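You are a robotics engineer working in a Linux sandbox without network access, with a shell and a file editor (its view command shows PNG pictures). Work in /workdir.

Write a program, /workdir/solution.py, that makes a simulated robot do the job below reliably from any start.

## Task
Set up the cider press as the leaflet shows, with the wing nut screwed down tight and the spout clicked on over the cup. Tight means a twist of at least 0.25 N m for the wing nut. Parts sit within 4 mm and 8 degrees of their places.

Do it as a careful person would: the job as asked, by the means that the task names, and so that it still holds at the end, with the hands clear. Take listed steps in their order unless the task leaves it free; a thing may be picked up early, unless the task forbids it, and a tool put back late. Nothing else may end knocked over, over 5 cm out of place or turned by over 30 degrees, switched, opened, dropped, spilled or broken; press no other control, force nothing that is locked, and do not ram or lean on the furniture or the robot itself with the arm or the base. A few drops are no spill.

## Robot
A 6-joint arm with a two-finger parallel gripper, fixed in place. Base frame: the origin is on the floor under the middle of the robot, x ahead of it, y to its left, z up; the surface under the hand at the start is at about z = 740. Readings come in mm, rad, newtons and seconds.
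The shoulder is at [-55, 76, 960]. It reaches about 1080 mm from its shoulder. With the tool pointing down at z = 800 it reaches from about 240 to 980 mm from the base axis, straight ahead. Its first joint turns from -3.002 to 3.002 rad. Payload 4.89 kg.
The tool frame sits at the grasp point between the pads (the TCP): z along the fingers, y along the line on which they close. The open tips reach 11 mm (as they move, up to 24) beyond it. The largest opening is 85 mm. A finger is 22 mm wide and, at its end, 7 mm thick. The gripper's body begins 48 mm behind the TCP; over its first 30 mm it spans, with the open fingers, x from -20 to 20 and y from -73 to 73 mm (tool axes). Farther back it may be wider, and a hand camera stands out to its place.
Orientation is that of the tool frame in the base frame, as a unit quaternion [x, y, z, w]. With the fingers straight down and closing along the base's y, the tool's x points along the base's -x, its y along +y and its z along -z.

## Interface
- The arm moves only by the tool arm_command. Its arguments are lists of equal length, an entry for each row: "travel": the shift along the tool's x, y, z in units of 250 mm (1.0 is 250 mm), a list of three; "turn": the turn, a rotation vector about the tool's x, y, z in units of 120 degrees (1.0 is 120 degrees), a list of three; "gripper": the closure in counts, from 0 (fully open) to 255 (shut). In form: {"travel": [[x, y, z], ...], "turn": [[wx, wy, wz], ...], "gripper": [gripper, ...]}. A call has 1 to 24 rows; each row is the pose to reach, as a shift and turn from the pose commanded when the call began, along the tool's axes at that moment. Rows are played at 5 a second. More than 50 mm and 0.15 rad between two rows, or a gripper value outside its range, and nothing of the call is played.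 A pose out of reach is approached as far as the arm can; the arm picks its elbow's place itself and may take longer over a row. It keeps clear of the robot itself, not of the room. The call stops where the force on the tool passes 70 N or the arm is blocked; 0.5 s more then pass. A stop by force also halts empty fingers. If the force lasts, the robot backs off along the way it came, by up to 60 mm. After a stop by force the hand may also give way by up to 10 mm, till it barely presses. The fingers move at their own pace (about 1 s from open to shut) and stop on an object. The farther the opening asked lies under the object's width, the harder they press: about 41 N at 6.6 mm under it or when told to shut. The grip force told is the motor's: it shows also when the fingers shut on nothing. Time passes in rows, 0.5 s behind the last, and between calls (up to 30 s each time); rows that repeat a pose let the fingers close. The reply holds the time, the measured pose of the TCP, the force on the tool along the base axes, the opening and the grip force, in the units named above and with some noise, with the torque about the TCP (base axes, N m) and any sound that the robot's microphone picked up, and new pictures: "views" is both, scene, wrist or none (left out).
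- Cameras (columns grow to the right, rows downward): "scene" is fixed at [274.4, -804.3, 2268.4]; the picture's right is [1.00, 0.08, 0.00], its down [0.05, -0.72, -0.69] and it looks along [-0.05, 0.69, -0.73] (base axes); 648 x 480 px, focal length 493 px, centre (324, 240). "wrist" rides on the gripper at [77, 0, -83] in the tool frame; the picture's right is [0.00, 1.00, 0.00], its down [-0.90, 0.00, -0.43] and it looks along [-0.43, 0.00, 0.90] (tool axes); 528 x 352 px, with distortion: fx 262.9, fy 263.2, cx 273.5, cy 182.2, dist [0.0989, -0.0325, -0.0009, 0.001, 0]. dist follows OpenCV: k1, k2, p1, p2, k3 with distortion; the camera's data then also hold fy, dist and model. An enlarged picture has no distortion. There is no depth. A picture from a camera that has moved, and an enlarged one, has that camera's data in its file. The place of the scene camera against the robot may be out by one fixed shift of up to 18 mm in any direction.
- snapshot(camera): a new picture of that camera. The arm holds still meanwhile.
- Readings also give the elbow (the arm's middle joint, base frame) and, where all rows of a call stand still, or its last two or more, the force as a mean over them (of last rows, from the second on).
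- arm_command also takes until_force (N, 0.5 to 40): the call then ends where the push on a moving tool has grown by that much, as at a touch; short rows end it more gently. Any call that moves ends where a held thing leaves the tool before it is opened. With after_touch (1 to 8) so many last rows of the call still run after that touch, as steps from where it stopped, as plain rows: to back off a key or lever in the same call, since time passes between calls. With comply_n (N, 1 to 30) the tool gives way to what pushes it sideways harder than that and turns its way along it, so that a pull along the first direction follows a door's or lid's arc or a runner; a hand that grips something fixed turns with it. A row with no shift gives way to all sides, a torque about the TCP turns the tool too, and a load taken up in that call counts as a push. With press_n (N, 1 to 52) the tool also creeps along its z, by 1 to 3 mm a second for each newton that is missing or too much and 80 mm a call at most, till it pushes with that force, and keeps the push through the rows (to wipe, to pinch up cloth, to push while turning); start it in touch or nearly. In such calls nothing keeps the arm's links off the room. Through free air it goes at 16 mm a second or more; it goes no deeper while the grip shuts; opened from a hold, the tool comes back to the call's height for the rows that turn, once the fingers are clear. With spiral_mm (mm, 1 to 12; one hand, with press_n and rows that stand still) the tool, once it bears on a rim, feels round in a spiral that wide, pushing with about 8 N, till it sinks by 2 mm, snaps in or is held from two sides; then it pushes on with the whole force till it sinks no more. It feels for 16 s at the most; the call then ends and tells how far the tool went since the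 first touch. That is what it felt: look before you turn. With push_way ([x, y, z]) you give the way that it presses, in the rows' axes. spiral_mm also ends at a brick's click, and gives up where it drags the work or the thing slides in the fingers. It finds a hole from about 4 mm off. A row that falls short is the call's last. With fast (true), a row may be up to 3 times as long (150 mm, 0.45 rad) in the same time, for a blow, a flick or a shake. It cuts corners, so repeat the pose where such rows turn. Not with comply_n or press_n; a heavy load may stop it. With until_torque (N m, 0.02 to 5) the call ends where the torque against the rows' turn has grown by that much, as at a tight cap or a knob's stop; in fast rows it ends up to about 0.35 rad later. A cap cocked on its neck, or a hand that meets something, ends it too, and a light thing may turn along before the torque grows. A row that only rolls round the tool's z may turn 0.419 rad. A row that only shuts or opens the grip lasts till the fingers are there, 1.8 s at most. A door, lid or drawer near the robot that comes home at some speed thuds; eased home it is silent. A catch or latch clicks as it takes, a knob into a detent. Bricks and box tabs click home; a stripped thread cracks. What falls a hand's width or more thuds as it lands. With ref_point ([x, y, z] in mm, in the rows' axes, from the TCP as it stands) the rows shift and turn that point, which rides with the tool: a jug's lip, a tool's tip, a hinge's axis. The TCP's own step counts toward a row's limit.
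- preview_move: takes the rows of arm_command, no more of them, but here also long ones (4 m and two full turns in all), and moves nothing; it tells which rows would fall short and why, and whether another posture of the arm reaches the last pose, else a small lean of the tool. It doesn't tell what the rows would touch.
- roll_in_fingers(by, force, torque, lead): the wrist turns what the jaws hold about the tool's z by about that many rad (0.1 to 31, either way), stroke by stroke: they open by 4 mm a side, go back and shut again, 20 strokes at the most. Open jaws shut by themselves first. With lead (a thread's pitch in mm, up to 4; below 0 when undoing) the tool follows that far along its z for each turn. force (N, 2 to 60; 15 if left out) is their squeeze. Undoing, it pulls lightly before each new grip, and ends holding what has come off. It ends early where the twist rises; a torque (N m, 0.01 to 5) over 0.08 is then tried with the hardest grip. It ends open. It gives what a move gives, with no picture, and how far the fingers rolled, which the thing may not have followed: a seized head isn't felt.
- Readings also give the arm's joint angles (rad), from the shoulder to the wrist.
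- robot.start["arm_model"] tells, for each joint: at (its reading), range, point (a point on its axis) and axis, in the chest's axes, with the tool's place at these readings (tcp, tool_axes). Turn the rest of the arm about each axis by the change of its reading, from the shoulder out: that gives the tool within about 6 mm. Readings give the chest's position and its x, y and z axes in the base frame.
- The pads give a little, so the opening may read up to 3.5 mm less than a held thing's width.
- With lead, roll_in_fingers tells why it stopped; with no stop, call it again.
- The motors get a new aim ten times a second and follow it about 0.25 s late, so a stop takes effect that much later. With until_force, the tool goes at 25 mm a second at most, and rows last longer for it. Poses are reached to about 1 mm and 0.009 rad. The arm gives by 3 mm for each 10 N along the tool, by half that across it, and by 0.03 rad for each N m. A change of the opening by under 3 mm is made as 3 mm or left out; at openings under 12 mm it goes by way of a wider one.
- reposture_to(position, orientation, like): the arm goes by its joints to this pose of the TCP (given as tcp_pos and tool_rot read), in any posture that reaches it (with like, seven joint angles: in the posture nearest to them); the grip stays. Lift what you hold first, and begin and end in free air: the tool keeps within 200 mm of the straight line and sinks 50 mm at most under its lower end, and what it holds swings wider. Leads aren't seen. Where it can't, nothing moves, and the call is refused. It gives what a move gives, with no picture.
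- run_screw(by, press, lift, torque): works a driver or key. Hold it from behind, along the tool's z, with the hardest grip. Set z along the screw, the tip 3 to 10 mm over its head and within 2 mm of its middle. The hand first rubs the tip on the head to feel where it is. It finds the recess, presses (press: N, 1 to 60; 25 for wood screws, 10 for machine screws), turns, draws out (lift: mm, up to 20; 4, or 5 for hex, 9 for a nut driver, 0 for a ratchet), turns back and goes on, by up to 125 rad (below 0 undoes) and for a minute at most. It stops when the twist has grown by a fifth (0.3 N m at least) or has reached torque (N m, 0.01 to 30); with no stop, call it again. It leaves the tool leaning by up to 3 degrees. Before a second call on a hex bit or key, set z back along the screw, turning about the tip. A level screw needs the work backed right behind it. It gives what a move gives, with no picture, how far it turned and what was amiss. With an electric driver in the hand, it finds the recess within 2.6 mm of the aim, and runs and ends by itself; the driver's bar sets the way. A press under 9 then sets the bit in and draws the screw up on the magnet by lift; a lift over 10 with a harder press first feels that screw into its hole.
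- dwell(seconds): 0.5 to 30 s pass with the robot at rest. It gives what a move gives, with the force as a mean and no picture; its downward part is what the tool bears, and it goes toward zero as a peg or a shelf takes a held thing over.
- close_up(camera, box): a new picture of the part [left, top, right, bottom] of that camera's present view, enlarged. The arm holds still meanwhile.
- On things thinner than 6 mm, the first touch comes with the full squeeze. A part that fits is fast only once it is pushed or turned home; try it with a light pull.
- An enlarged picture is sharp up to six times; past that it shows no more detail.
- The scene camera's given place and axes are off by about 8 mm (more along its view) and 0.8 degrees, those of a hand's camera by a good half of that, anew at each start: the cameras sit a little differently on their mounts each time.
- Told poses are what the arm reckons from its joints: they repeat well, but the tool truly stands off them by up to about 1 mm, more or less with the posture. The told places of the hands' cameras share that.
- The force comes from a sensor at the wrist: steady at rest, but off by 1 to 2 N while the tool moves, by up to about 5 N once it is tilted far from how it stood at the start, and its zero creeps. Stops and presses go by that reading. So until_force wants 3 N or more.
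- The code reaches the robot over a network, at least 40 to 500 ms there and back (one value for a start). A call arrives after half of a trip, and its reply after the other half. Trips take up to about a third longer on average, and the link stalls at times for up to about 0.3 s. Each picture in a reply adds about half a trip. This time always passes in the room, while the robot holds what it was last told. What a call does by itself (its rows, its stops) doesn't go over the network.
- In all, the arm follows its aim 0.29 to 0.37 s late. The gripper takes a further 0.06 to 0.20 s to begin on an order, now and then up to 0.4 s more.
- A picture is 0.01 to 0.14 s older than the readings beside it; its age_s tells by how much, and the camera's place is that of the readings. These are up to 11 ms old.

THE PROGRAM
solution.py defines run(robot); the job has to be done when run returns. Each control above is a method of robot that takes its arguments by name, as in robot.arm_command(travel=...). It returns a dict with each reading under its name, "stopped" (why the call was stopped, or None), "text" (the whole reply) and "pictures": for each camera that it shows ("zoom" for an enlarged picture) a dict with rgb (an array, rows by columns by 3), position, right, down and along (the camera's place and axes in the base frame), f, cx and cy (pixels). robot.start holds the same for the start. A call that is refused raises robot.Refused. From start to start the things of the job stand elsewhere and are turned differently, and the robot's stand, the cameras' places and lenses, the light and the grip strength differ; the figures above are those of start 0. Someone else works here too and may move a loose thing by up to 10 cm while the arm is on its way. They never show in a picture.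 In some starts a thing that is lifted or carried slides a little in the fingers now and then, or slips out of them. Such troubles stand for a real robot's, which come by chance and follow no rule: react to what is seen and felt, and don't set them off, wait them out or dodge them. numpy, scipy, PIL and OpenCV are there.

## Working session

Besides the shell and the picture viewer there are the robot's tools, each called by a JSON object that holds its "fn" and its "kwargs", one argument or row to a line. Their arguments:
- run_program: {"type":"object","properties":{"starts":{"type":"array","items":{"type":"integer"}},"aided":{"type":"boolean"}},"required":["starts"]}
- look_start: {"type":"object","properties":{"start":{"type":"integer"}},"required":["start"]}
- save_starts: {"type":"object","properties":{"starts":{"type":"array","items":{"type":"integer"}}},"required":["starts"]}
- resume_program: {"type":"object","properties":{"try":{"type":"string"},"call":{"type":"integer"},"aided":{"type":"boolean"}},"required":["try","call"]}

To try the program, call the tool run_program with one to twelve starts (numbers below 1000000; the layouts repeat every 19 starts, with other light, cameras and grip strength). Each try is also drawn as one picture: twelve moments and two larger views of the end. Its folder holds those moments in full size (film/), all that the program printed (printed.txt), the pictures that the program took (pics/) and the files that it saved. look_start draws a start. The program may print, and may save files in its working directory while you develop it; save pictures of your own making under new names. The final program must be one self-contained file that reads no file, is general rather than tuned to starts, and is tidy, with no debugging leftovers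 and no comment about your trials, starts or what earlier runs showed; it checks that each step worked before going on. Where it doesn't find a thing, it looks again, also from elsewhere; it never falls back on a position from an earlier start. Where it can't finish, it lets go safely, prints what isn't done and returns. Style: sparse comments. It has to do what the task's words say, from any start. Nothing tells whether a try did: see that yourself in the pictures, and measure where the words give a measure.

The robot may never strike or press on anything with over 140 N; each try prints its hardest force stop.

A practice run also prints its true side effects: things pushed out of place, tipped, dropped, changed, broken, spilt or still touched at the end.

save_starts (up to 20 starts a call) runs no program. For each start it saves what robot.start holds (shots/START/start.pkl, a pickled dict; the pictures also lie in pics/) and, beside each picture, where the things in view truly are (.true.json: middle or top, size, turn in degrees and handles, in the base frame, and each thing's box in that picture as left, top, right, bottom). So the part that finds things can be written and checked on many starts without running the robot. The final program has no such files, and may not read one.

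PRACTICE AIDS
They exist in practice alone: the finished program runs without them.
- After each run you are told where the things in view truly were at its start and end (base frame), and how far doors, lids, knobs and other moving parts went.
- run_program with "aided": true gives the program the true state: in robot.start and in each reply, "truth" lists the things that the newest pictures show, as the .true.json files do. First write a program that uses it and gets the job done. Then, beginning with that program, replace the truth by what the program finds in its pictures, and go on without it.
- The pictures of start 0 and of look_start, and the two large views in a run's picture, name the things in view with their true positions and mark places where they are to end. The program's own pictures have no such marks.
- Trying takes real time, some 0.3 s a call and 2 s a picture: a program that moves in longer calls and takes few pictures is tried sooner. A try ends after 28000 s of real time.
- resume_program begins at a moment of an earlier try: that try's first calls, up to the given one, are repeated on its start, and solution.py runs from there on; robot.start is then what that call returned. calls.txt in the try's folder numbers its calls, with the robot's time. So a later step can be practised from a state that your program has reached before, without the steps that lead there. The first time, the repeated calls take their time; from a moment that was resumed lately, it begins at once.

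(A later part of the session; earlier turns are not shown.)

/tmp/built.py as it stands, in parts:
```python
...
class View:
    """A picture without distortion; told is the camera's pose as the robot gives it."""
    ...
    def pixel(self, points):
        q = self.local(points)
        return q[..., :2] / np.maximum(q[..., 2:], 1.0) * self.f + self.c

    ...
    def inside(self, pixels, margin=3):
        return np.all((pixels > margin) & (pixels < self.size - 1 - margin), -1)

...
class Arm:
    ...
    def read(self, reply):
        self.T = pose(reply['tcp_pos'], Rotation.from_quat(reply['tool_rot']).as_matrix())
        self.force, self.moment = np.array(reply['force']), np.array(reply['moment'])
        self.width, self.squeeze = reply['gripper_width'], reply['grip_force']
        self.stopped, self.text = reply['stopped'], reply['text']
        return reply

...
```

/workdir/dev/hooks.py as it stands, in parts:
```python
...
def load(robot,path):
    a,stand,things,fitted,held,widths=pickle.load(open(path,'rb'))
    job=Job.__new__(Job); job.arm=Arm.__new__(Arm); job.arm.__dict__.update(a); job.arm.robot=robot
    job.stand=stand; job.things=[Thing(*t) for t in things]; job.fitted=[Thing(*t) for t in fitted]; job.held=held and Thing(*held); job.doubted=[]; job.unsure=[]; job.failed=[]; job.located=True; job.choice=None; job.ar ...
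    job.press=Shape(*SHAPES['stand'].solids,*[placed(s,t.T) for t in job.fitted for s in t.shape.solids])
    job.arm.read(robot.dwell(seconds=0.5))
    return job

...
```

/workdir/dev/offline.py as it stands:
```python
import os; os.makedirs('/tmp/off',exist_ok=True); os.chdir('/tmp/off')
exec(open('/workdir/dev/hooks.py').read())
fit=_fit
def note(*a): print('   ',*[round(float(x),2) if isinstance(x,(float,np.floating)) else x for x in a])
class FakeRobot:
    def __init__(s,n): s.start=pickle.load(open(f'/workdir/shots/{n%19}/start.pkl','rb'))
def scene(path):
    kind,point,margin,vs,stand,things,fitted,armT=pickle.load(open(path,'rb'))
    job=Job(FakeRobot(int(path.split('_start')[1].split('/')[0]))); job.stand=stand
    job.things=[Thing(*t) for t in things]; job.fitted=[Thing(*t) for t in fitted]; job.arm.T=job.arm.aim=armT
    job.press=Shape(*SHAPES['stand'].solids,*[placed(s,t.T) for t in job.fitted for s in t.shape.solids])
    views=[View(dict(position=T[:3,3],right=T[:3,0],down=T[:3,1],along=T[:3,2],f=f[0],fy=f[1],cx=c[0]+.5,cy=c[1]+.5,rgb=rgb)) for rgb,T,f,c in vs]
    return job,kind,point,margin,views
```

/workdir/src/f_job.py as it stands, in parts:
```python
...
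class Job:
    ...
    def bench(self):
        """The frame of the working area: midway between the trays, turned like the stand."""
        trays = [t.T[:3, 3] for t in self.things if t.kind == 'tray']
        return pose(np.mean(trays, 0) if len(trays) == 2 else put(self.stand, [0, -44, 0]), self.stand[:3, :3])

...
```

{"fn": "run_program", "kwargs": {
  "starts": [63,64,69,71,72,73,74,75,76,77,78,79]
}}

```text
start 63: the program ran to its end; ended at 1287 s after 546 calls; force stops 0; side effects: none; picture: runs/034_start63/film.png
truly, at the start (base frame, mm): cider press stand middle [614.0, 175.0, 852.0], turned -45.0 degrees; drain plate middle [421.0, 272.0, 756.0], turned -45.0 degrees; apple pulp basket middle [412.0, 441.0, 783.0], turned -45.0 degrees; half board middle [818.0, 87.0, 760.0], turned -45.0 degrees; half board middle [914.0, -9.0, 760.0], turned -45.0 degrees; press block middle [690.0, 21.0, 757.0], turned 45.0 degrees; press block middle [724.0, -13.0, 757.0], turned 45.0 degrees; press block middle [744.0, -90.0, 757.0], turned -133.0 degrees; press block middle [997.0, -72.0, 751.0], turned -126.0 degrees; pressure plate middle [872.0, -97.0, 756.0], turned -45.0 degrees; cider cup middle [529.0, 352.0, 766.0], turned -45.0 degrees; wing nut middle [757.0, -198.0, 754.0], turned -28.0 degrees; juice spout middle [257.0, 368.0, 758.0], turned -152.0 degrees; coffee jug middle [337.0, 832.0, 975.0], turned 45.0 degrees; painted tray middle [412.0, 363.0, 747.0], turned -45.0 degrees; blue t-shirt middle [638.0, 732.0, 773.0], its own corners (two of the hem, then the upper outer ends) [[594.0, 685.0, 741.0], [635.0, 720.0, 741.0], [733.0, 688.0, 741.0], [549.0, 746.0, 741.0]], the middle of its top edge [694.0, 771.0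, 742.0], 18% lying open
truly, at the end (base frame, mm): cider press stand middle [614.0, 175.0, 852.0], turned -45.0 degrees; drain plate middle [637.0, 200.0, 818.0], turned -14.0 degrees; apple pulp basket middle [637.0, 201.0, 849.0], turned -45.0 degrees; half board middle [659.0, 222.0, 885.0], turned -45.0 degrees; half board middle [616.0, 179.0, 885.0], turned 135.0 degrees; press block middle [655.0, 217.0, 916.0], turned 136.0 degrees; press block middle [621.0, 217.0, 902.0], turned 45.0 degrees; press block middle [655.0, 183.0, 902.0], turned 45.0 degrees; press block middle [621.0, 183.0, 916.0], turned -44.0 degrees; pressure plate middle [638.0, 200.0, 937.0], turned 46.0 degrees; cider cup middle [550.0, 112.0, 774.0], turned -75.0 degrees; wing nut middle [638.0, 200.0, 961.0], turned -12.0 degrees; juice spout middle [568.0, 130.0, 816.0], turned -45.0 degrees; painted tray middle [412.0, 363.0, 747.0], turned -45.0 degrees; painted tray middle [801.0, -26.0, 747.0], turned -45.0 degrees
[39 p16] EXAMINED drain plate [-216.  -58.   16.] 1 0.6
[472 p90] SLIP spout [  -0. -102.  151.]
[498 p100] EXAMINED spout [ 102. -136.   19.] 35 0.66
[499 p100] PLAN ASIDE spout 0.79 1251 (np.float64(18.9), 2)
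The cider press is set up.

start 64: the program ran to its end; ended at 1454 s after 629 calls; force stops 0; side effects: none; picture: runs/034_start64/film.png
truly, at the start (base frame, mm): cider press stand middle [578.0, 282.0, 852.0], turned -45.0 degrees; drain plate middle [385.0, 378.0, 756.0], turned -45.0 degrees; apple pulp basket middle [377.0, 547.0, 783.0], turned -45.0 degrees; half board middle [782.0, 193.0, 760.0], turned -45.0 degrees; half board middle [845.0, 104.0, 760.0], turned 23.0 degrees; press block middle [655.0, 127.0, 757.0], turned 45.0 degrees; press block middle [689.0, 93.0, 757.0], turned 45.0 degrees; press block middle [723.0, 60.0, 757.0], turned 45.0 degrees; press block middle [647.0, -19.0, 751.0], turned -45.0 degrees; pressure plate middle [785.0, -32.0, 756.0], turned 135.0 degrees; cider cup middle [493.0, 458.0, 766.0], turned -45.0 degrees; wing nut middle [781.0, -138.0, 757.0], turned -63.0 degrees; juice spout middle [265.0, 435.0, 758.0], turned -11.0 degrees; painted tray middle [766.0, 80.0, 747.0], turned -45.0 degrees
truly, at the end (base frame, mm): cider press stand middle [578.0, 282.0, 852.0], turned -45.0 degrees; drain plate middle [603.0, 305.0, 818.0], turned -28.0 degrees; apple pulp basket middle [603.0, 306.0, 849.0], turned -45.0 degrees; half board middle [624.0, 327.0, 885.0], turned -45.0 degrees; half board middle [580.0, 285.0, 885.0], turned 134.0 degrees; press block middle [619.0, 324.0, 916.0], turned -48.0 degrees; press block middle [619.0, 290.0, 902.0], turned 43.0 degrees; press block middle [585.0, 324.0, 902.0], turned 43.0 degrees; press block middle [584.0, 291.0, 916.0], turned 133.0 degrees; pressure plate middle [603.0, 305.0, 937.0], turned -112.0 degrees; cider cup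 middle [516.0, 218.0, 774.0], turned -79.0 degrees; wing nut middle [602.0, 306.0, 961.0], turned -13.0 degrees; juice spout middle [533.0, 236.0, 816.0], turned -45.0 degrees; painted tray middle [766.0, 80.0, 747.0], turned -45.0 degrees; painted tray middle [377.0, 469.0, 747.0], turned -45.0 degrees
[190 p42] SLIP block [259. -89.  58.]
[207 p48] EXAMINED block [258. -85.  16.] 2 0.7
[277 p60] SLIP block [ 155. -127.  208.]
[294 p66] EXAMINED block [ 176. -139.   21.] 6 0.75
[334 p73] SLIP pressure plate [  3.  -1. 258.]
[374 p89] EXAMINED pressure plate [-183.   37.   22.] 135 0.28
[388 p95] EXAMINED pressure plate [-116. -112.   45.] 124 0.26
The cider press is set up.

start 69: the program ran to its end; ended at 1154 s after 491 calls; force stops 0; side effects: none; picture: runs/034_start69/film.png
truly, at the start (base frame, mm): cider press stand middle [614.0, 387.0, 852.0], turned -45.0 degrees; drain plate middle [420.0, 553.0, 756.0], turned -50.0 degrees; apple pulp basket middle [427.0, 722.0, 783.0], turned -50.0 degrees; half board middle [818.0, 291.0, 760.0], turned -45.0 degrees; half board middle [914.0, 195.0, 760.0], turned -45.0 degrees; press block middle [690.0, 226.0, 757.0], turned 45.0 degrees; press block middle [724.0, 192.0, 757.0], turned 45.0 degrees; press block middle [832.0, 192.0, 757.0], turned 135.0 degrees; press block middle [777.0, -30.0, 751.0], turned 164.0 degrees; pressure plate middle [872.0, 108.0, 756.0], turned -45.0 degrees; cider cup middle [526.0, 650.0, 766.0], turned 142.0 degrees; wing nut middle [807.0, 49.0, 760.0], turned -45.0 degrees; juice spout middle [314.0, 685.0, 758.0], turned 67.0 degrees; painted tray middle [420.0, 644.0, 747.0], turned -50.0 degrees
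truly, at the end (base frame, mm): cider press stand middle [614.0, 388.0, 852.0], turned -45.0 degrees; drain plate middle [638.0, 411.0, 818.0], turned -81.0 degrees; apple pulp basket middle [639.0, 412.0, 849.0], turned -45.0 degrees; half board middle [660.0, 433.0, 885.0], turned -45.0 degrees; half board middle [617.0, 390.0, 885.0], turned 135.0 degrees; press block middle [656.0, 428.0, 916.0], turned -45.0 degrees; press block middle [622.0, 429.0, 902.0], turned 44.0 degrees; press block middle [656.0, 395.0, 902.0], turned -136.0 degrees; press block middle [621.0, 396.0, 916.0], turned -45.0 degrees; pressure plate middle [639.0, 411.0, 937.0], turned -135.0 degrees; cider cup middle [551.0, 325.0, 774.0], turned 111.0 degrees; wing nut middle [638.0, 412.0, 961.0], turned -20.0 degrees; juice spout middle [568.0, 342.0, 816.0], turned -45.0 degrees; painted tray middle [801.0, 179.0, 747.0], turned -45.0 degrees
The cider press is set up.

start 71: the program ran to its end; ended at 1032 s after 502 calls; force stops 0; side effects: none; picture: runs/034_start71/film.png
truly, at the start (base frame, mm): cider press stand middle [649.0, 281.0, 852.0], turned -45.0 degrees; drain plate middle [429.0, 369.0, 756.0], turned -49.0 degrees; apple pulp basket middle [431.0, 537.0, 783.0], turned -49.0 degrees; half board middle [849.0, 187.0, 760.0], turned -44.0 degrees; half board middle [995.0, -3.0, 754.0], turned -135.0 degrees; press block middle [722.0, 120.0, 757.0], turned 46.0 degrees; press block middle [756.0, 87.0, 757.0], turned 46.0 degrees; press block middle [790.0, 53.0, 757.0], turned 46.0 degrees; press block middle [825.0, 20.0, 757.0], turned 46.0 degrees; pressure plate middle [905.0, 4.0, 756.0], turned -44.0 degrees; cider cup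 middle [534.0, 470.0, 766.0], turned 136.0 degrees; wing nut middle [978.0, 79.0, 760.0], turned -112.0 degrees; juice spout middle [374.0, 458.0, 758.0], turned -91.0 degrees; painted tray middle [426.0, 460.0, 747.0], turned -49.0 degrees
truly, at the end (base frame, mm): cider press stand middle [649.0, 281.0, 852.0], turned -45.0 degrees; drain plate middle [673.0, 305.0, 818.0], turned -78.0 degrees; apple pulp basket middle [673.0, 305.0, 849.0], turned -45.0 degrees; half board middle [695.0, 327.0, 885.0], turned -45.0 degrees; half board middle [652.0, 284.0, 885.0], turned 135.0 degrees; press block middle [656.0, 322.0, 902.0], turned 44.0 degrees; press block middle [691.0, 322.0, 916.0], turned -46.0 degrees; press block middle [656.0, 289.0, 916.0], turned -47.0 degrees; press block middle [690.0, 288.0, 902.0], turned 44.0 degrees; pressure plate middle [673.0, 306.0, 937.0], turned -121.0 degrees; cider cup middle [586.0, 218.0, 774.0], turned 122.0 degrees; wing nut middle [673.0, 305.0, 961.0], turned -34.0 degrees; juice spout middle [604.0, 236.0, 816.0], turned -45.0 degrees; painted tray middle [833.0, 74.0, 747.0], turned -44.0 degrees; painted tray middle [426.0, 460.0, 747.0], turned -49.0 degrees; cider press leaflet middle [866.0, 516.0, 873.0], turned -47.0 degrees
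The cider press is set up.

start 72: the program ran to its end; ended at 1266 s after 566 calls; force stops 0; side effects: none; picture: runs/034_start72/film.png
truly, at the start (base frame, mm): cider press stand middle [614.0, 387.0, 852.0], turned -45.0 degrees; drain plate middle [421.0, 484.0, 756.0], turned -45.0 degrees; apple pulp basket middle [412.0, 653.0, 783.0], turned -45.0 degrees; half board middle [818.0, 299.0, 760.0], turned -45.0 degrees; half board middle [914.0, 203.0, 760.0], turned -45.0 degrees; press block middle [690.0, 233.0, 757.0], turned 45.0 degrees; press block middle [724.0, 199.0, 757.0], turned 45.0 degrees; press block middle [730.0, 144.0, 757.0], turned -132.0 degrees; press block middle [792.0, 132.0, 757.0], turned 45.0 degrees; pressure plate middle [889.0, 127.0, 756.0], turned -53.0 degrees; cider cup middle [529.0, 564.0, 766.0], turned -45.0 degrees; wing nut middle [817.0, -35.0, 754.0], turned -178.0 degrees; juice spout middle [262.0, 590.0, 758.0], turned -12.0 degrees; painted tray middle [801.0, 186.0, 747.0], turned -45.0 degrees
truly, at the end (base frame, mm): cider press stand middle [614.0, 388.0, 852.0], turned -45.0 degrees; drain plate middle [638.0, 411.0, 818.0], turned -76.0 degrees; apple pulp basket middle [638.0, 411.0, 849.0], turned -45.0 degrees; half board middle [660.0, 433.0, 885.0], turned -45.0 degrees; half board middle [617.0, 390.0, 885.0], turned 135.0 degrees; press block middle [655.0, 394.0, 902.0], turned 44.0 degrees; press block middle [655.0, 428.0, 916.0], turned -46.0 degrees; press block middle [620.0, 395.0, 916.0], turned 134.0 degrees; press block middle [621.0, 428.0, 902.0], turned 45.0 degrees; pressure plate middle [638.0, 412.0, 937.0], turned -143.0 degrees; cider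 cup middle [551.0, 324.0, 774.0], turned 44.0 degrees; wing nut middle [638.0, 412.0, 961.0], turned 166.0 degrees; juice spout middle [568.0, 342.0, 816.0], turned -45.0 degrees; painted tray middle [413.0, 575.0, 747.0], turned -45.0 degrees; painted tray middle [801.0, 186.0, 747.0], turned -45.0 degrees
[67 p18] SLIP basket [-276.    9.  158.]
[84 p24] EXAMINED basket [-197.  -16.   64.] 24 0.65
[260 p56] SLIP block [ 216. -116.  114.]
[278 p62] EXAMINED block [ 239. -116.   16.] 1 0.81
[495 p94] EXAMINED cup [-157.   49.   25.] 0 0.83
The cider press is set up.

start 73: the program ran to its end; ended at 1026 s after 525 calls; force stops 0; side effects: none; picture: runs/034_start73/film.png
truly, at the start (base frame, mm): cider press stand middle [578.0, 282.0, 852.0], turned -45.0 degrees; drain plate middle [385.0, 378.0, 756.0], turned -45.0 degrees; apple pulp basket middle [377.0, 547.0, 783.0], turned -45.0 degrees; half board middle [782.0, 193.0, 760.0], turned -45.0 degrees; half board middle [911.0, -26.0, 754.0], turned -145.0 degrees; press block middle [655.0, 127.0, 757.0], turned 45.0 degrees; press block middle [654.0, 76.0, 757.0], turned 39.0 degrees; press block middle [711.0, 28.0, 757.0], turned -131.0 degrees; press block middle [757.0, 26.0, 757.0], turned 45.0 degrees; pressure plate middle [837.0, 9.0, 756.0], turned -45.0 degrees; cider cup middle [493.0, 458.0, 766.0], turned -45.0 degrees; wing nut middle [771.0, -49.0, 760.0], turned -45.0 degrees; juice spout middle [291.0, 471.0, 758.0], turned -172.0 degrees
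truly, at the end (base frame, mm): cider press stand middle [578.0, 282.0, 852.0], turned -45.0 degrees; drain plate middle [603.0, 306.0, 818.0], turned -28.0 degrees; apple pulp basket middle [603.0, 306.0, 849.0], turned -45.0 degrees; half board middle [624.0, 328.0, 885.0], turned -45.0 degrees; half board middle [581.0, 284.0, 885.0], turned 135.0 degrees; press block middle [620.0, 323.0, 916.0], turned -44.0 degrees; press block middle [586.0, 290.0, 916.0], turned 135.0 degrees; press block middle [586.0, 323.0, 902.0], turned -135.0 degrees; press block middle [620.0, 289.0, 902.0], turned -135.0 degrees; pressure plate middle [603.0, 306.0, 937.0], turned 9.0 degrees; cider cup middle [516.0, 218.0, 774.0], turned -89.0 degrees; wing nut middle [602.0, 306.0, 961.0], turned -4.0 degrees; juice spout middle [533.0, 236.0, 816.0], turned -45.0 degrees; painted tray middle [766.0, 80.0, 747.0], turned -45.0 degrees; painted tray middle [377.0, 469.0, 747.0], turned -45.0 degrees
[265 p57] SLIP pressure plate [226. -28. 155.]
[282 p63] EXAMINED pressure plate [249. -30.  15.] 0 0.82
The cider press is set up.

start 74: the program ran to its end; ended at 971 s after 493 calls; force stops 0; side effects: none; picture: runs/034_start74/film.png
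truly, at the start (base frame, mm): cider press stand middle [649.0, 211.0, 852.0], turned -45.0 degrees; drain plate middle [456.0, 308.0, 756.0], turned -45.0 degrees; apple pulp basket middle [447.0, 476.0, 783.0], turned -45.0 degrees; half board middle [853.0, 122.0, 760.0], turned -45.0 degrees; half board middle [949.0, 26.0, 760.0], turned -45.0 degrees; press block middle [725.0, 57.0, 757.0], turned 45.0 degrees; press block middle [759.0, 23.0, 757.0], turned 45.0 degrees; press block middle [740.0, -116.0, 751.0], turned -31.0 degrees; press block middle [827.0, -45.0, 757.0], turned 45.0 degrees; pressure plate middle [907.0, -61.0, 756.0], turned -45.0 degrees; cider cup middle [564.0, 388.0, 766.0], turned -45.0 degrees; wing nut middle [854.0, -124.0, 760.0], turned 163.0 degrees; juice spout middle [353.0, 420.0, 758.0], turned -128.0 degrees; painted tray middle [837.0, 9.0, 747.0], turned -45.0 degrees
truly, at the end (base frame, mm): cider press stand middle [649.0, 211.0, 852.0], turned -45.0 degrees; drain plate middle [673.0, 235.0, 818.0], turned -75.0 degrees; apple pulp basket middle [674.0, 235.0, 849.0], turned -45.0 degrees; half board middle [695.0, 256.0, 885.0], turned -45.0 degrees; half board middle [651.0, 213.0, 885.0], turned 135.0 degrees; press block middle [691.0, 252.0, 916.0], turned 134.0 degrees; press block middle [690.0, 218.0, 902.0], turned 44.0 degrees; press block middle [656.0, 219.0, 916.0], turned 134.0 degrees; press block middle [656.0, 252.0, 902.0], turned -135.0 degrees; pressure plate middle [674.0, 235.0, 937.0], turned -121.0 degrees; cider cup middle [586.0, 148.0, 774.0], turned -45.0 degrees; wing nut middle [673.0, 235.0, 961.0], turned 141.0 degrees; juice spout middle [603.0, 165.0, 816.0], turned -45.0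 degrees; painted tray middle [448.0, 398.0, 747.0], turned -45.0 degrees; painted tray middle [837.0, 9.0, 747.0], turned -45.0 degrees
The cider press is set up.

start 75: the program ran to its end; ended at 1123 s after 488 calls; force stops 0; side effects: none; picture: runs/034_start75/film.png
truly, at the start (base frame, mm): cider press stand middle [649.0, 211.0, 852.0], turned -45.0 degrees; drain plate middle [456.0, 308.0, 756.0], turned -45.0 degrees; apple pulp basket middle [447.0, 476.0, 783.0], turned -45.0 degrees; half board middle [853.0, 122.0, 760.0], turned -45.0 degrees; half board middle [949.0, 26.0, 760.0], turned -45.0 degrees; press block middle [725.0, 57.0, 757.0], turned 45.0 degrees; press block middle [759.0, 23.0, 757.0], turned 45.0 degrees; press block middle [793.0, -11.0, 757.0], turned 45.0 degrees; press block middle [827.0, -45.0, 757.0], turned 45.0 degrees; pressure plate middle [890.0, -75.0, 756.0], turned 51.0 degrees; cider cup middle [564.0, 388.0, 766.0], turned -45.0 degrees; wing nut middle [841.0, -120.0, 760.0], turned -45.0 degrees; juice spout middle [361.0, 426.0, 758.0], turned -162.0 degrees; painted tray middle [448.0, 398.0, 747.0], turned -45.0 degrees; coffee jug middle [372.0, 867.0, 975.0], turned 45.0 degrees
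truly, at the end (base frame, mm): cider press stand middle [649.0, 211.0, 852.0], turned -45.0 degrees; drain plate middle [674.0, 235.0, 818.0], turned -16.0 degrees; apple pulp basket middle [674.0, 235.0, 849.0], turned -45.0 degrees; half board middle [695.0, 256.0, 885.0], turned -45.0 degrees; half board middle [652.0, 213.0, 885.0], turned 135.0 degrees; press block middle [655.0, 219.0, 916.0], turned 134.0 degrees; press block middle [657.0, 252.0, 902.0], turned -136.0 degrees; press block middle [690.0, 218.0, 902.0], turned -136.0 degrees; press block middle [690.0, 252.0, 916.0], turned 133.0 degrees; pressure plate middle [674.0, 235.0, 937.0], turned -28.0 degrees; cider cup middle [586.0, 148.0, 774.0], turned -45.0 degrees; wing nut middle [673.0, 235.0, 961.0], turned -36.0 degrees; juice spout middle [603.0, 165.0, 816.0], turned -45.0 degrees; painted tray middle [837.0, 9.0, 747.0], turned -45.0 degrees; painted tray middle [448.0, 398.0, 747.0], turned -45.0 degrees
The cider press is set up.

start 76: the program ran to its end; ended at 1246 s after 541 calls; force stops 0; side effects: none; picture: runs/034_start76/film.png
truly, at the start (base frame, mm): cider press stand middle [614.0, 317.0, 852.0], turned -45.0 degrees; drain plate middle [421.0, 414.0, 756.0], turned -45.0 degrees; apple pulp basket middle [412.0, 582.0, 783.0], turned -45.0 degrees; half board middle [818.0, 228.0, 760.0], turned -45.0 degrees; half board middle [914.0, 132.0, 760.0], turned -45.0 degrees; press block middle [690.0, 163.0, 757.0], turned 45.0 degrees; press block middle [724.0, 129.0, 757.0], turned 45.0 degrees; press block middle [746.0, 50.0, 757.0], turned -24.0 degrees; press block middle [815.0, 142.0, 757.0], turned 147.0 degrees; pressure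 plate middle [872.0, 45.0, 756.0], turned -45.0 degrees; cider cup middle [552.0, 511.0, 766.0], turned 120.0 degrees; wing nut middle [822.0, -89.0, 754.0], turned -3.0 degrees; juice spout middle [269.0, 487.0, 758.0], turned 22.0 degrees; painted tray middle [412.0, 504.0, 747.0], turned -45.0 degrees
truly, at the end (base frame, mm): cider press stand middle [614.0, 317.0, 852.0], turned -45.0 degrees; drain plate middle [638.0, 342.0, 818.0], turned -90.0 degrees; apple pulp basket middle [637.0, 343.0, 849.0], turned -45.0 degrees; half board middle [659.0, 363.0, 885.0], turned -45.0 degrees; half board middle [616.0, 321.0, 885.0], turned 135.0 degrees; press block middle [620.0, 360.0, 902.0], turned 44.0 degrees; press block middle [655.0, 359.0, 916.0], turned 134.0 degrees; press block middle [620.0, 326.0, 916.0], turned 134.0 degrees; press block middle [654.0, 326.0, 902.0], turned -136.0 degrees; pressure plate middle [637.0, 342.0, 937.0], turned -122.0 degrees; cider cup middle [551.0, 255.0, 774.0], turned 89.0 degrees; wing nut middle [638.0, 341.0, 961.0], turned -16.0 degrees; juice spout middle [568.0, 271.0, 816.0], turned -45.0 degrees; painted tray middle [412.0, 504.0, 747.0], turned -45.0 degrees; painted tray middle [801.0, 115.0, 747.0], turned -45.0 degrees
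[180 p47] MISSED 7.5 0.0 [-0.4  0.7 -0.1] [-0.11 -0.09 -0.02]
[189 p50] EXAMINED block [193. -15.  16.] 2 0.56
The cider press is set up.

start 77: the program ran to its end; ended at 1298 s after 592 calls; force stops 0; side effects: none; picture: runs/034_start77/film.png
truly, at the start (base frame, mm): cider press stand middle [649.0, 282.0, 852.0], turned -45.0 degrees; drain plate middle [423.0, 379.0, 756.0], turned -52.0 degrees; apple pulp basket middle [435.0, 547.0, 783.0], turned -52.0 degrees; half board middle [853.0, 193.0, 760.0], turned -45.0 degrees; half board middle [949.0, 97.0, 760.0], turned -45.0 degrees; press block middle [725.0, 127.0, 757.0], turned 45.0 degrees; press block middle [729.0, 84.0, 757.0], turned -132.0 degrees; press block middle [813.0, 81.0, 757.0], turned -152.0 degrees; press block middle [827.0, 26.0, 757.0], turned 45.0 degrees; pressure plate middle [907.0, 9.0, 756.0], turned -45.0 degrees; cider cup middle [544.0, 473.0, 766.0], turned 115.0 degrees; wing nut middle [708.0, -16.0, 754.0], turned -33.0 degrees; juice spout middle [352.0, 471.0, 758.0], turned -135.0 degrees; painted tray middle [425.0, 470.0, 747.0], turned -52.0 degrees
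truly, at the end (base frame, mm): cider press stand middle [649.0, 282.0, 852.0], turned -45.0 degrees; drain plate middle [673.0, 306.0, 818.0], turned -98.0 degrees; apple pulp basket middle [673.0, 306.0, 849.0], turned -45.0 degrees; half board middle [694.0, 327.0, 885.0], turned -45.0 degrees; half board middle [652.0, 284.0, 885.0], turned 135.0 degrees; press block middle [656.0, 289.0, 916.0], turned -44.0 degrees; press block middle [689.0, 322.0, 916.0], turned -44.0 degrees; press block middle [690.0, 289.0, 902.0], turned -135.0 degrees; press block middle [656.0, 323.0, 902.0], turned 45.0 degrees; pressure plate middle [673.0, 306.0, 937.0], turned 46.0 degrees; cider cup middle [586.0, 219.0, 774.0], turned 84.0 degrees; wing nut middle [673.0, 306.0, 961.0], turned -16.0 degrees; juice spout middle [603.0, 236.0, 816.0], turned -45.0 degrees; painted tray middle [836.0, 80.0, 747.0], turned -45.0 degrees; painted tray middle [425.0, 470.0, 747.0], turned -52.0 degrees; cider press leaflet middle [891.0, 499.0, 873.0], turned -44.0 degrees
[225 p55] EXAMINED block [ 196. -117.   17.] 1 0.67
[240 p57] SLIP block [ 192. -115.  148.]
[258 p63] EXAMINED block [ 203. -197.   18.] 74 0.6
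[259 p63] PLAN ASIDE block 1.83 919 (np.float64(82.3), 0)
[262 p64] PLAN ASIDE block 1.84 949 (np.float64(82.3), 0)
[285 p68] EXAMINED block [-346.    6.   17.] 1 0.71
The cider press is set up.

start 78: the program ran to its end; ended at 1063 s after 490 calls; force stops 0; side effects: none; picture: runs/034_start78/film.png
truly, at the start (base frame, mm): cider press stand middle [649.0, 352.0, 852.0], turned -45.0 degrees; drain plate middle [456.0, 449.0, 756.0], turned -45.0 degrees; apple pulp basket middle [448.0, 617.0, 783.0], turned -45.0 degrees; half board middle [853.0, 263.0, 760.0], turned -45.0 degrees; half board middle [949.0, 167.0, 760.0], turned -45.0 degrees; press block middle [725.0, 198.0, 757.0], turned 45.0 degrees; press block middle [759.0, 164.0, 757.0], turned 45.0 degrees; press block middle [968.0, 37.0, 751.0], turned 33.0 degrees; press block middle [835.0, 115.0, 757.0], turned 56.0 degrees; pressure plate middle [907.0, 80.0, 756.0], turned -45.0 degrees; cider cup middle [564.0, 529.0, 766.0], turned -45.0 degrees; wing nut middle [815.0, -56.0, 756.0], turned -160.0 degrees; painted tray middle [837.0, 151.0, 747.0], turned -45.0 degrees
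truly, at the end (base frame, mm): cider press stand middle [649.0, 352.0, 852.0], turned -45.0 degrees; drain plate middle [673.0, 376.0, 818.0], turned -45.0 degrees; apple pulp basket middle [673.0, 377.0, 849.0], turned -45.0 degrees; half board middle [695.0, 398.0, 885.0], turned -45.0 degrees; half board middle [652.0, 355.0, 885.0], turned 135.0 degrees; press block middle [656.0, 394.0, 902.0], turned 45.0 degrees; press block middle [691.0, 393.0, 916.0], turned -44.0 degrees; press block middle [657.0, 360.0, 916.0], turned 135.0 degrees; press block middle [691.0, 360.0, 902.0], turned -135.0 degrees; pressure plate middle [674.0, 377.0, 937.0], turned 45.0 degrees; cider cup middle [586.0, 290.0, 774.0], turned -90.0 degrees; wing nut middle [673.0, 376.0, 961.0], turned 180.0 degrees; juice spout middle [603.0, 307.0, 816.0], turned -45.0 degrees; painted tray middle [837.0, 151.0, 747.0], turned -45.0 degrees; painted tray middle [448.0, 539.0, 747.0], turned -45.0 degrees
The cider press is set up.

start 79: the program ran to its end; ended at 1930 s after 854 calls; force stops 0; side effects: none; picture: runs/034_start79/film.png
truly, at the start (base frame, mm): cider press stand middle [755.0, 246.0, 852.0], turned -45.0 degrees; drain plate middle [562.0, 343.0, 756.0], turned -45.0 degrees; apple pulp basket middle [554.0, 511.0, 783.0], turned -45.0 degrees; half board middle [959.0, 157.0, 760.0], turned -45.0 degrees; half board middle [1055.0, 61.0, 760.0], turned -45.0 degrees; press block middle [832.0, 92.0, 757.0], turned 45.0 degrees; press block middle [866.0, 58.0, 757.0], turned 45.0 degrees; press block middle [899.0, 24.0, 757.0], turned 45.0 degrees; press block middle [933.0, -10.0, 757.0], turned 45.0 degrees; pressure plate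 middle [1013.0, -26.0, 756.0], turned -45.0 degrees; cider cup middle [670.0, 423.0, 766.0], turned -45.0 degrees; wing nut middle [899.0, -127.0, 757.0], turned -11.0 degrees; juice spout middle [435.0, 473.0, 758.0], turned 145.0 degrees; painted tray middle [554.0, 433.0, 747.0], turned -45.0 degrees
truly, at the end (base frame, mm): cider press stand middle [755.0, 246.0, 852.0], turned -45.0 degrees; drain plate middle [779.0, 270.0, 818.0], turned -45.0 degrees; apple pulp basket middle [779.0, 270.0, 849.0], turned -45.0 degrees; half board middle [757.0, 249.0, 885.0], turned 135.0 degrees; half board middle [802.0, 292.0, 885.0], turned -45.0 degrees; press block middle [797.0, 287.0, 916.0], turned -44.0 degrees; press block middle [763.0, 254.0, 916.0], turned -45.0 degrees; press block middle [763.0, 288.0, 902.0], turned 45.0 degrees; press block middle [796.0, 254.0, 902.0], turned 45.0 degrees; pressure plate middle [780.0, 271.0, 937.0], turned 1.0 degrees; cider cup middle [526.0, 772.0, 764.0], turned 60.0 degrees; wing nut middle [779.0, 270.0, 961.0], turned -14.0 degrees; juice spout middle [435.0, 473.0, 758.0], turned 145.0 degrees; cider press leaflet middle [1004.0, 471.0, 873.0], turned -47.0 degrees; painted tray middle [554.0, 434.0, 747.0], turned -45.0 degrees
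[66 p18] SLIP basket [-155.    5.  286.]
[83 p24] EXAMINED basket [-119.    3.   94.] 54 0.61
[146 p38] PLAN ASIDE half board 0.5 1055 (np.float64(44.287190585387876), 2)
[151 p39] PLAN ASIDE half board 0.5 1061 (np.float64(44.287190585387876), 2)
[174 p43] EXAMINED half board [-272. -100.   19.] 0 0.74
[187 p48] EXAMINED half board [-310.  -32.   19.] 1 0.77
[306 p70] SLIP block [211. -88.  57.]
[323 p76] EXAMINED block [211. -88.  16.] 1 0.72
[539 p108] EXAMINED cup [-201.   61.   39.] 74 0.32
[552 p114] EXAMINED cup [-387.   38.   25.] 57 0.28
[583 p127] EXAMINED cup [-23. 211.  45.] 103 0.29
[589 p130] EXAMINED cup [-170.  188.   30.] 59 0.41
[597 p133] VENTURE 1
[598 p133] PLAN ASIDE cup 1.75 2928 (np.float64(54.990230707212135), 2)
[608 p137] EXAMINED cup [-163.  184.   30.] 59 0.37
[620 p143] EXAMINED cup [-13. 212.  39.] 111 0.36
[643 p153] EXAMINED cup [  -2. -128.   36.] 175 0.31
[650 p156] EXAMINED cup [ -69. -132.   23.] 87 0.3
[672 p165] EXAMINED cup [165. 212.  38.] 174 0.41
[678 p168] EXAMINED cup [163. 211.  41.] 168 0.39
[679 p168] VENTURE 2
[680 p168] PLAN ASIDE cup 9.01 3755 (np.float64(53.845641911182014), 72)
[683 p169] PLAN ASIDE cup 9.56 3408 (np.float64(52.45390892102634), 78)
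[691 p170] MISSED 28.9 0.1 [-0.2 -0.1  1.2] [ 0.61 -0.48 -0.19]
[699 p173] EXAMINED cup [166. 213.  37.] 101 0.34
[736 p189] EXAMINED cup [196. 162.  25.] 55 0.34
[743 p192] EXAMINED cup [537.  76.  29.] 60 0.36
[752 p195] VENTURE 0
[775 p203] EXAMINED cup [557.  52.  26.] 58 0.31
[790 p209] EXAMINED cup [543. -84.  29.] 67 0.37
[791 p209] VENTURE 4
[792 p209] PLAN ASIDE cup 4.34 2392 (np.float64(52.59912973299255), 18)
[805 p213] EXAMINED cup [545. -72.  44.] 127 0.32
[822 p220] VENTURE 3
[823 p220] PLAN ASIDE cup inf 2820 None
[834 p224] VENTURE 2
[835 p224] PLAN ASIDE cup 2.4 2569 (np.float64(55.144417273080585), 0)
[853 p231] TRACE Traceback (most recent call last):
  File "/workdir/src/f_jo
Stopped: the cup was not found. Not done: cup, spout
```

```bash
cd /workdir; sed -n '/SLIP pressure/,/CHECKPOINT s9/p' runs/034_start64/notes.txt | cut -c1-200 | head -32; ls runs/034_start79/film | tr '\n' ' '
```

```text
[334 p73] SLIP pressure plate [  3.  -1. 258.]
[339 p74] seated pressure plate [-1.11 -2.82 -0.23] [ 0.98 -0.84  0.  ] 0.22
[341 p75] seated pressure plate [-0.95 -1.39 -0.58] [ 0.53 -0.72 -0.  ] 0.21
[343 p76] seated pressure plate [-3.01  2.3  -0.14] [-0.48 -2.89  0.  ] 0.27
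[346 p77] seated pressure plate [ 1.76 -2.19 -0.44] [ 0.87 -0.53 -0.  ] 0.26
[346 p77] CHECKPOINT slip346
[353 p80] sightings pressure plate 150
[360 p83] sightings pressure plate 150
[367 p86] sightings pressure plate 150 (-181, 33, 36, 166, 0.46) (-185, 25, 37, 169, 0.35) (-180, 10, 34, 22, 0.28) (-176, -6, 46, 4, 0.22)
[374 p89] sightings pressure plate 56.58 (-182, 36, 22, 135, 0.28) (-183, 22, 25, 135, 0.22) (-191, 20, 45, 177, 0.25) (-115, 28, 51, 52, 0.21) (-111, 45, 36, 114, 0.18) (-111, 53, 28, 111, 0.18)
[374 p89] EXAMINED pressure plate [-183.   37.   22.] 135 0.28
[381 p92] sightings pressure plate 150 (-107, -85, 45, 112, 0.42) (-166, -1, 42, 161, 0.3) (-170, 1, 21, 150, 0.28) (-164, -9, 49, 55, 0.26) (-148, -16, 37, 84, 0.25) (-154, -16, 34, 121, 0.22)
[388 p95] sightings pressure plate 56.58 (-116, -112, 44, 124, 0.26) (-119, -105, 34, 83, 0.22) (-37, -109, 24, 145, 0.16) (-117, -85, 35, 80, 0.19) (-108, -85, 37, 128, 0.16) (-84, -106, 18, 146, 0.1
[388 p95] EXAMINED pressure plate [-116. -112.   45.] 124 0.26
[398 p99] found pressure plate [254.57  38.43  15.98] 0.71
[399 p99] plan pressure plate -0.19
[402 p100] refit pressure plate 0.68 0.71 0.95 0.78 [ 0.01 -0.5   0.58]
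[402 p100] plan pressure plate -0.2
[404 p101] refit pressure plate 0.82 0.82 0.44 0.58 [-0.21  0.11  0.05]
[404 p101] refit pressure plate 0.73 0.74 0.57 0.54 [ 0.03 -0.02  0.  ]
[409 p101] gripped 27.6 24.9 [-0.5  0.   0.8] [-0.29 -0.22  0.17]
[410 p101] lifted 27.6 24.7 [ 0.1  0.3 -2.5] [-0.03  0.02  0.  ]
[413 p102] held [-0.64  0.08  0.15] [ 0.2  -0.69  0.01] [0.77 0.76 0.76]
[414 p103] stand [-0.19 -0.42  0.14] 0.02 0.52
[414 p103] off [-0.55 -0.68  0.15] [-0.35  0.62  0.16]
[416 p103] lower 39.6 [-0.4  -0.02 40.04] [ 1.1 -0.3  0.9] False
[417 p103] lower 28.6 [-0.2  -0.42 28.94] [ 0.5 -0.5  0.7] False
[418 p103] lower 4 [-0.2  -0.22  3.84] [ 1.   0.  -0.1] False
[419 p103] lower -3 [ 0.2  -0.42  0.64] [ 0.6 -0.3  0.7] True
[424 p104] seated pressure plate [ 0.12 -0.24 -0.04] [ 0.23 -0.37 -0.  ] 0.7
[424 p104] CHECKPOINT s9
00_0s.png 01_55s.png 02_104s.png 03_185s.png 04_313s.png 05_446s.png 06_684s.png 07_892s.png 08_1098s.png 09_1354s.png 10_1588s.png 11_1930s.png 
```

View /workdir/runs/034_start79/film.png

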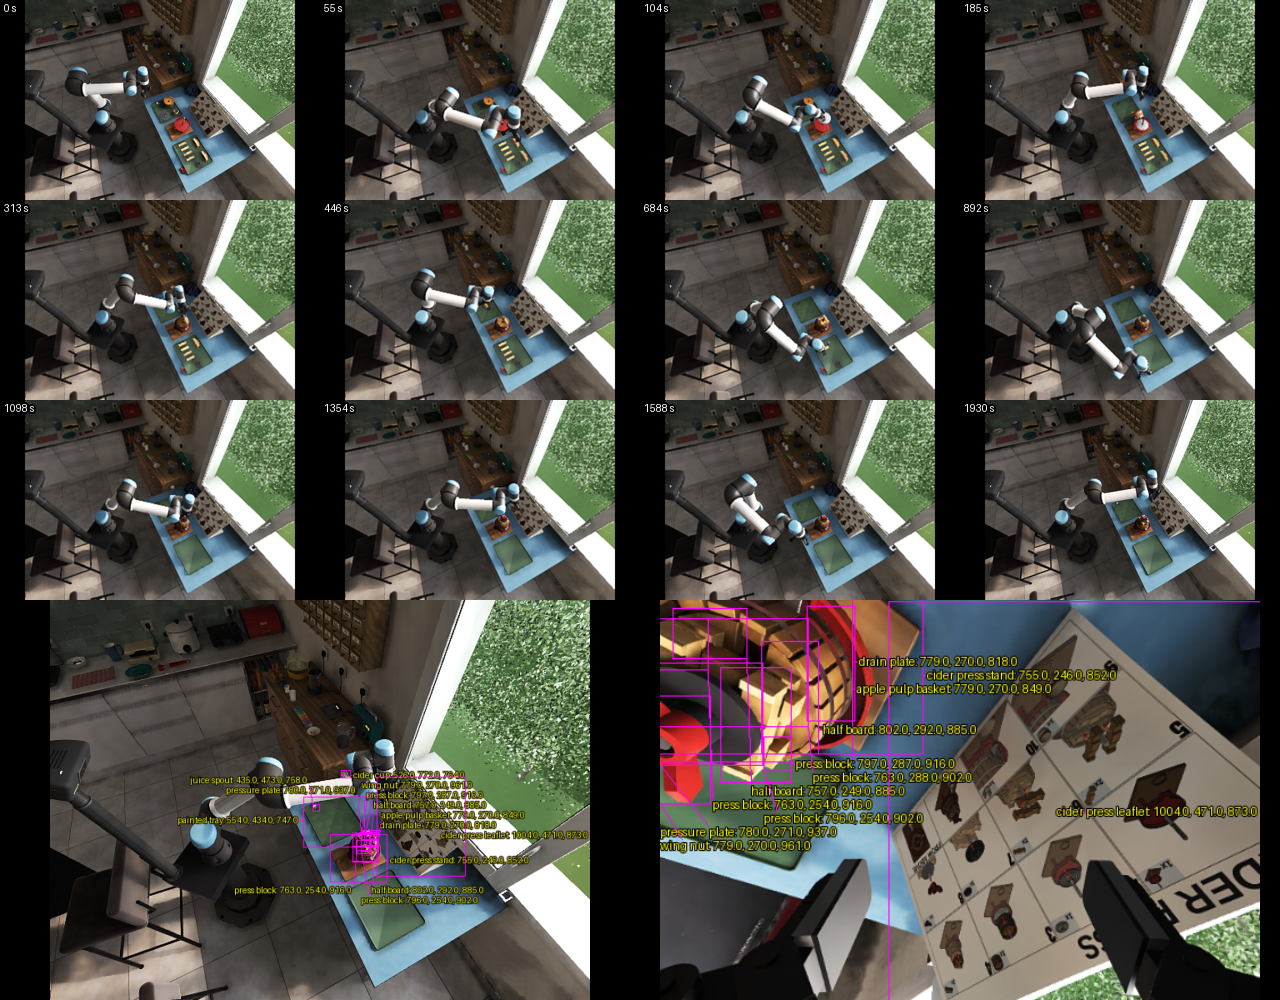

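```bash
cd /workdir; cat > /tmp/v.py <<'E'
exec(open('/workdir/dev/offline.py').read())
import sys
class R(FakeRobot):
    def dwell(s,**k): return s.start
job=load(R(79),'/workdir/runs/034_start79/s10.pkl')
print(put(inv(job.bench),[526,772,764]), put(inv(job.stand),job.bench[:3,3]))
out=[]
for f in sorted(glob.glob('/workdir/runs/034_start79/pics/*_zoom.json')):
    d=json.load(open(f)); 
    if int(f.split('/')[-1][:3])<500: continue
    d['rgb']=cv2.imread(f.replace('.json','.png'))[...,::-1]
    v=View(d); p=v.pixel(np.array([526,772,764.]))
    if v.inside(p,25):
        im=(255*(v.rgb/255.)**0.7).astype(np.uint8)[...,::-1].copy()
        for x in (-470,-550):
            for y in range(-220,400,20): cv2.circle(im,tuple(v.pixel(put(job.bench,[x,y,0])).astype(int)),1,(0,255,0),-1)
        for x in range(-550,0,20): cv2.circle(im,tuple(v.pixel(put(job.bench,[x,230,0])).astype(int)),1,(0,255,255),-1)
        cv2.putText(im,f.split('/')[-1][:3],(5,20),0,0.6,(0,255,255),2); out.append(im)
print(len(out)); out=(out+[out[0]*0]*6)[:6]
cv2.imwrite('/tmp/s.png',np.vstack([np.hstack(out[:3]),np.hstack(out[3:6])]))
E
python3 /tmp/v.py
```

```text
[-534.49  217.26   23.53] [ -0.26 -43.37   0.  ]
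3
```

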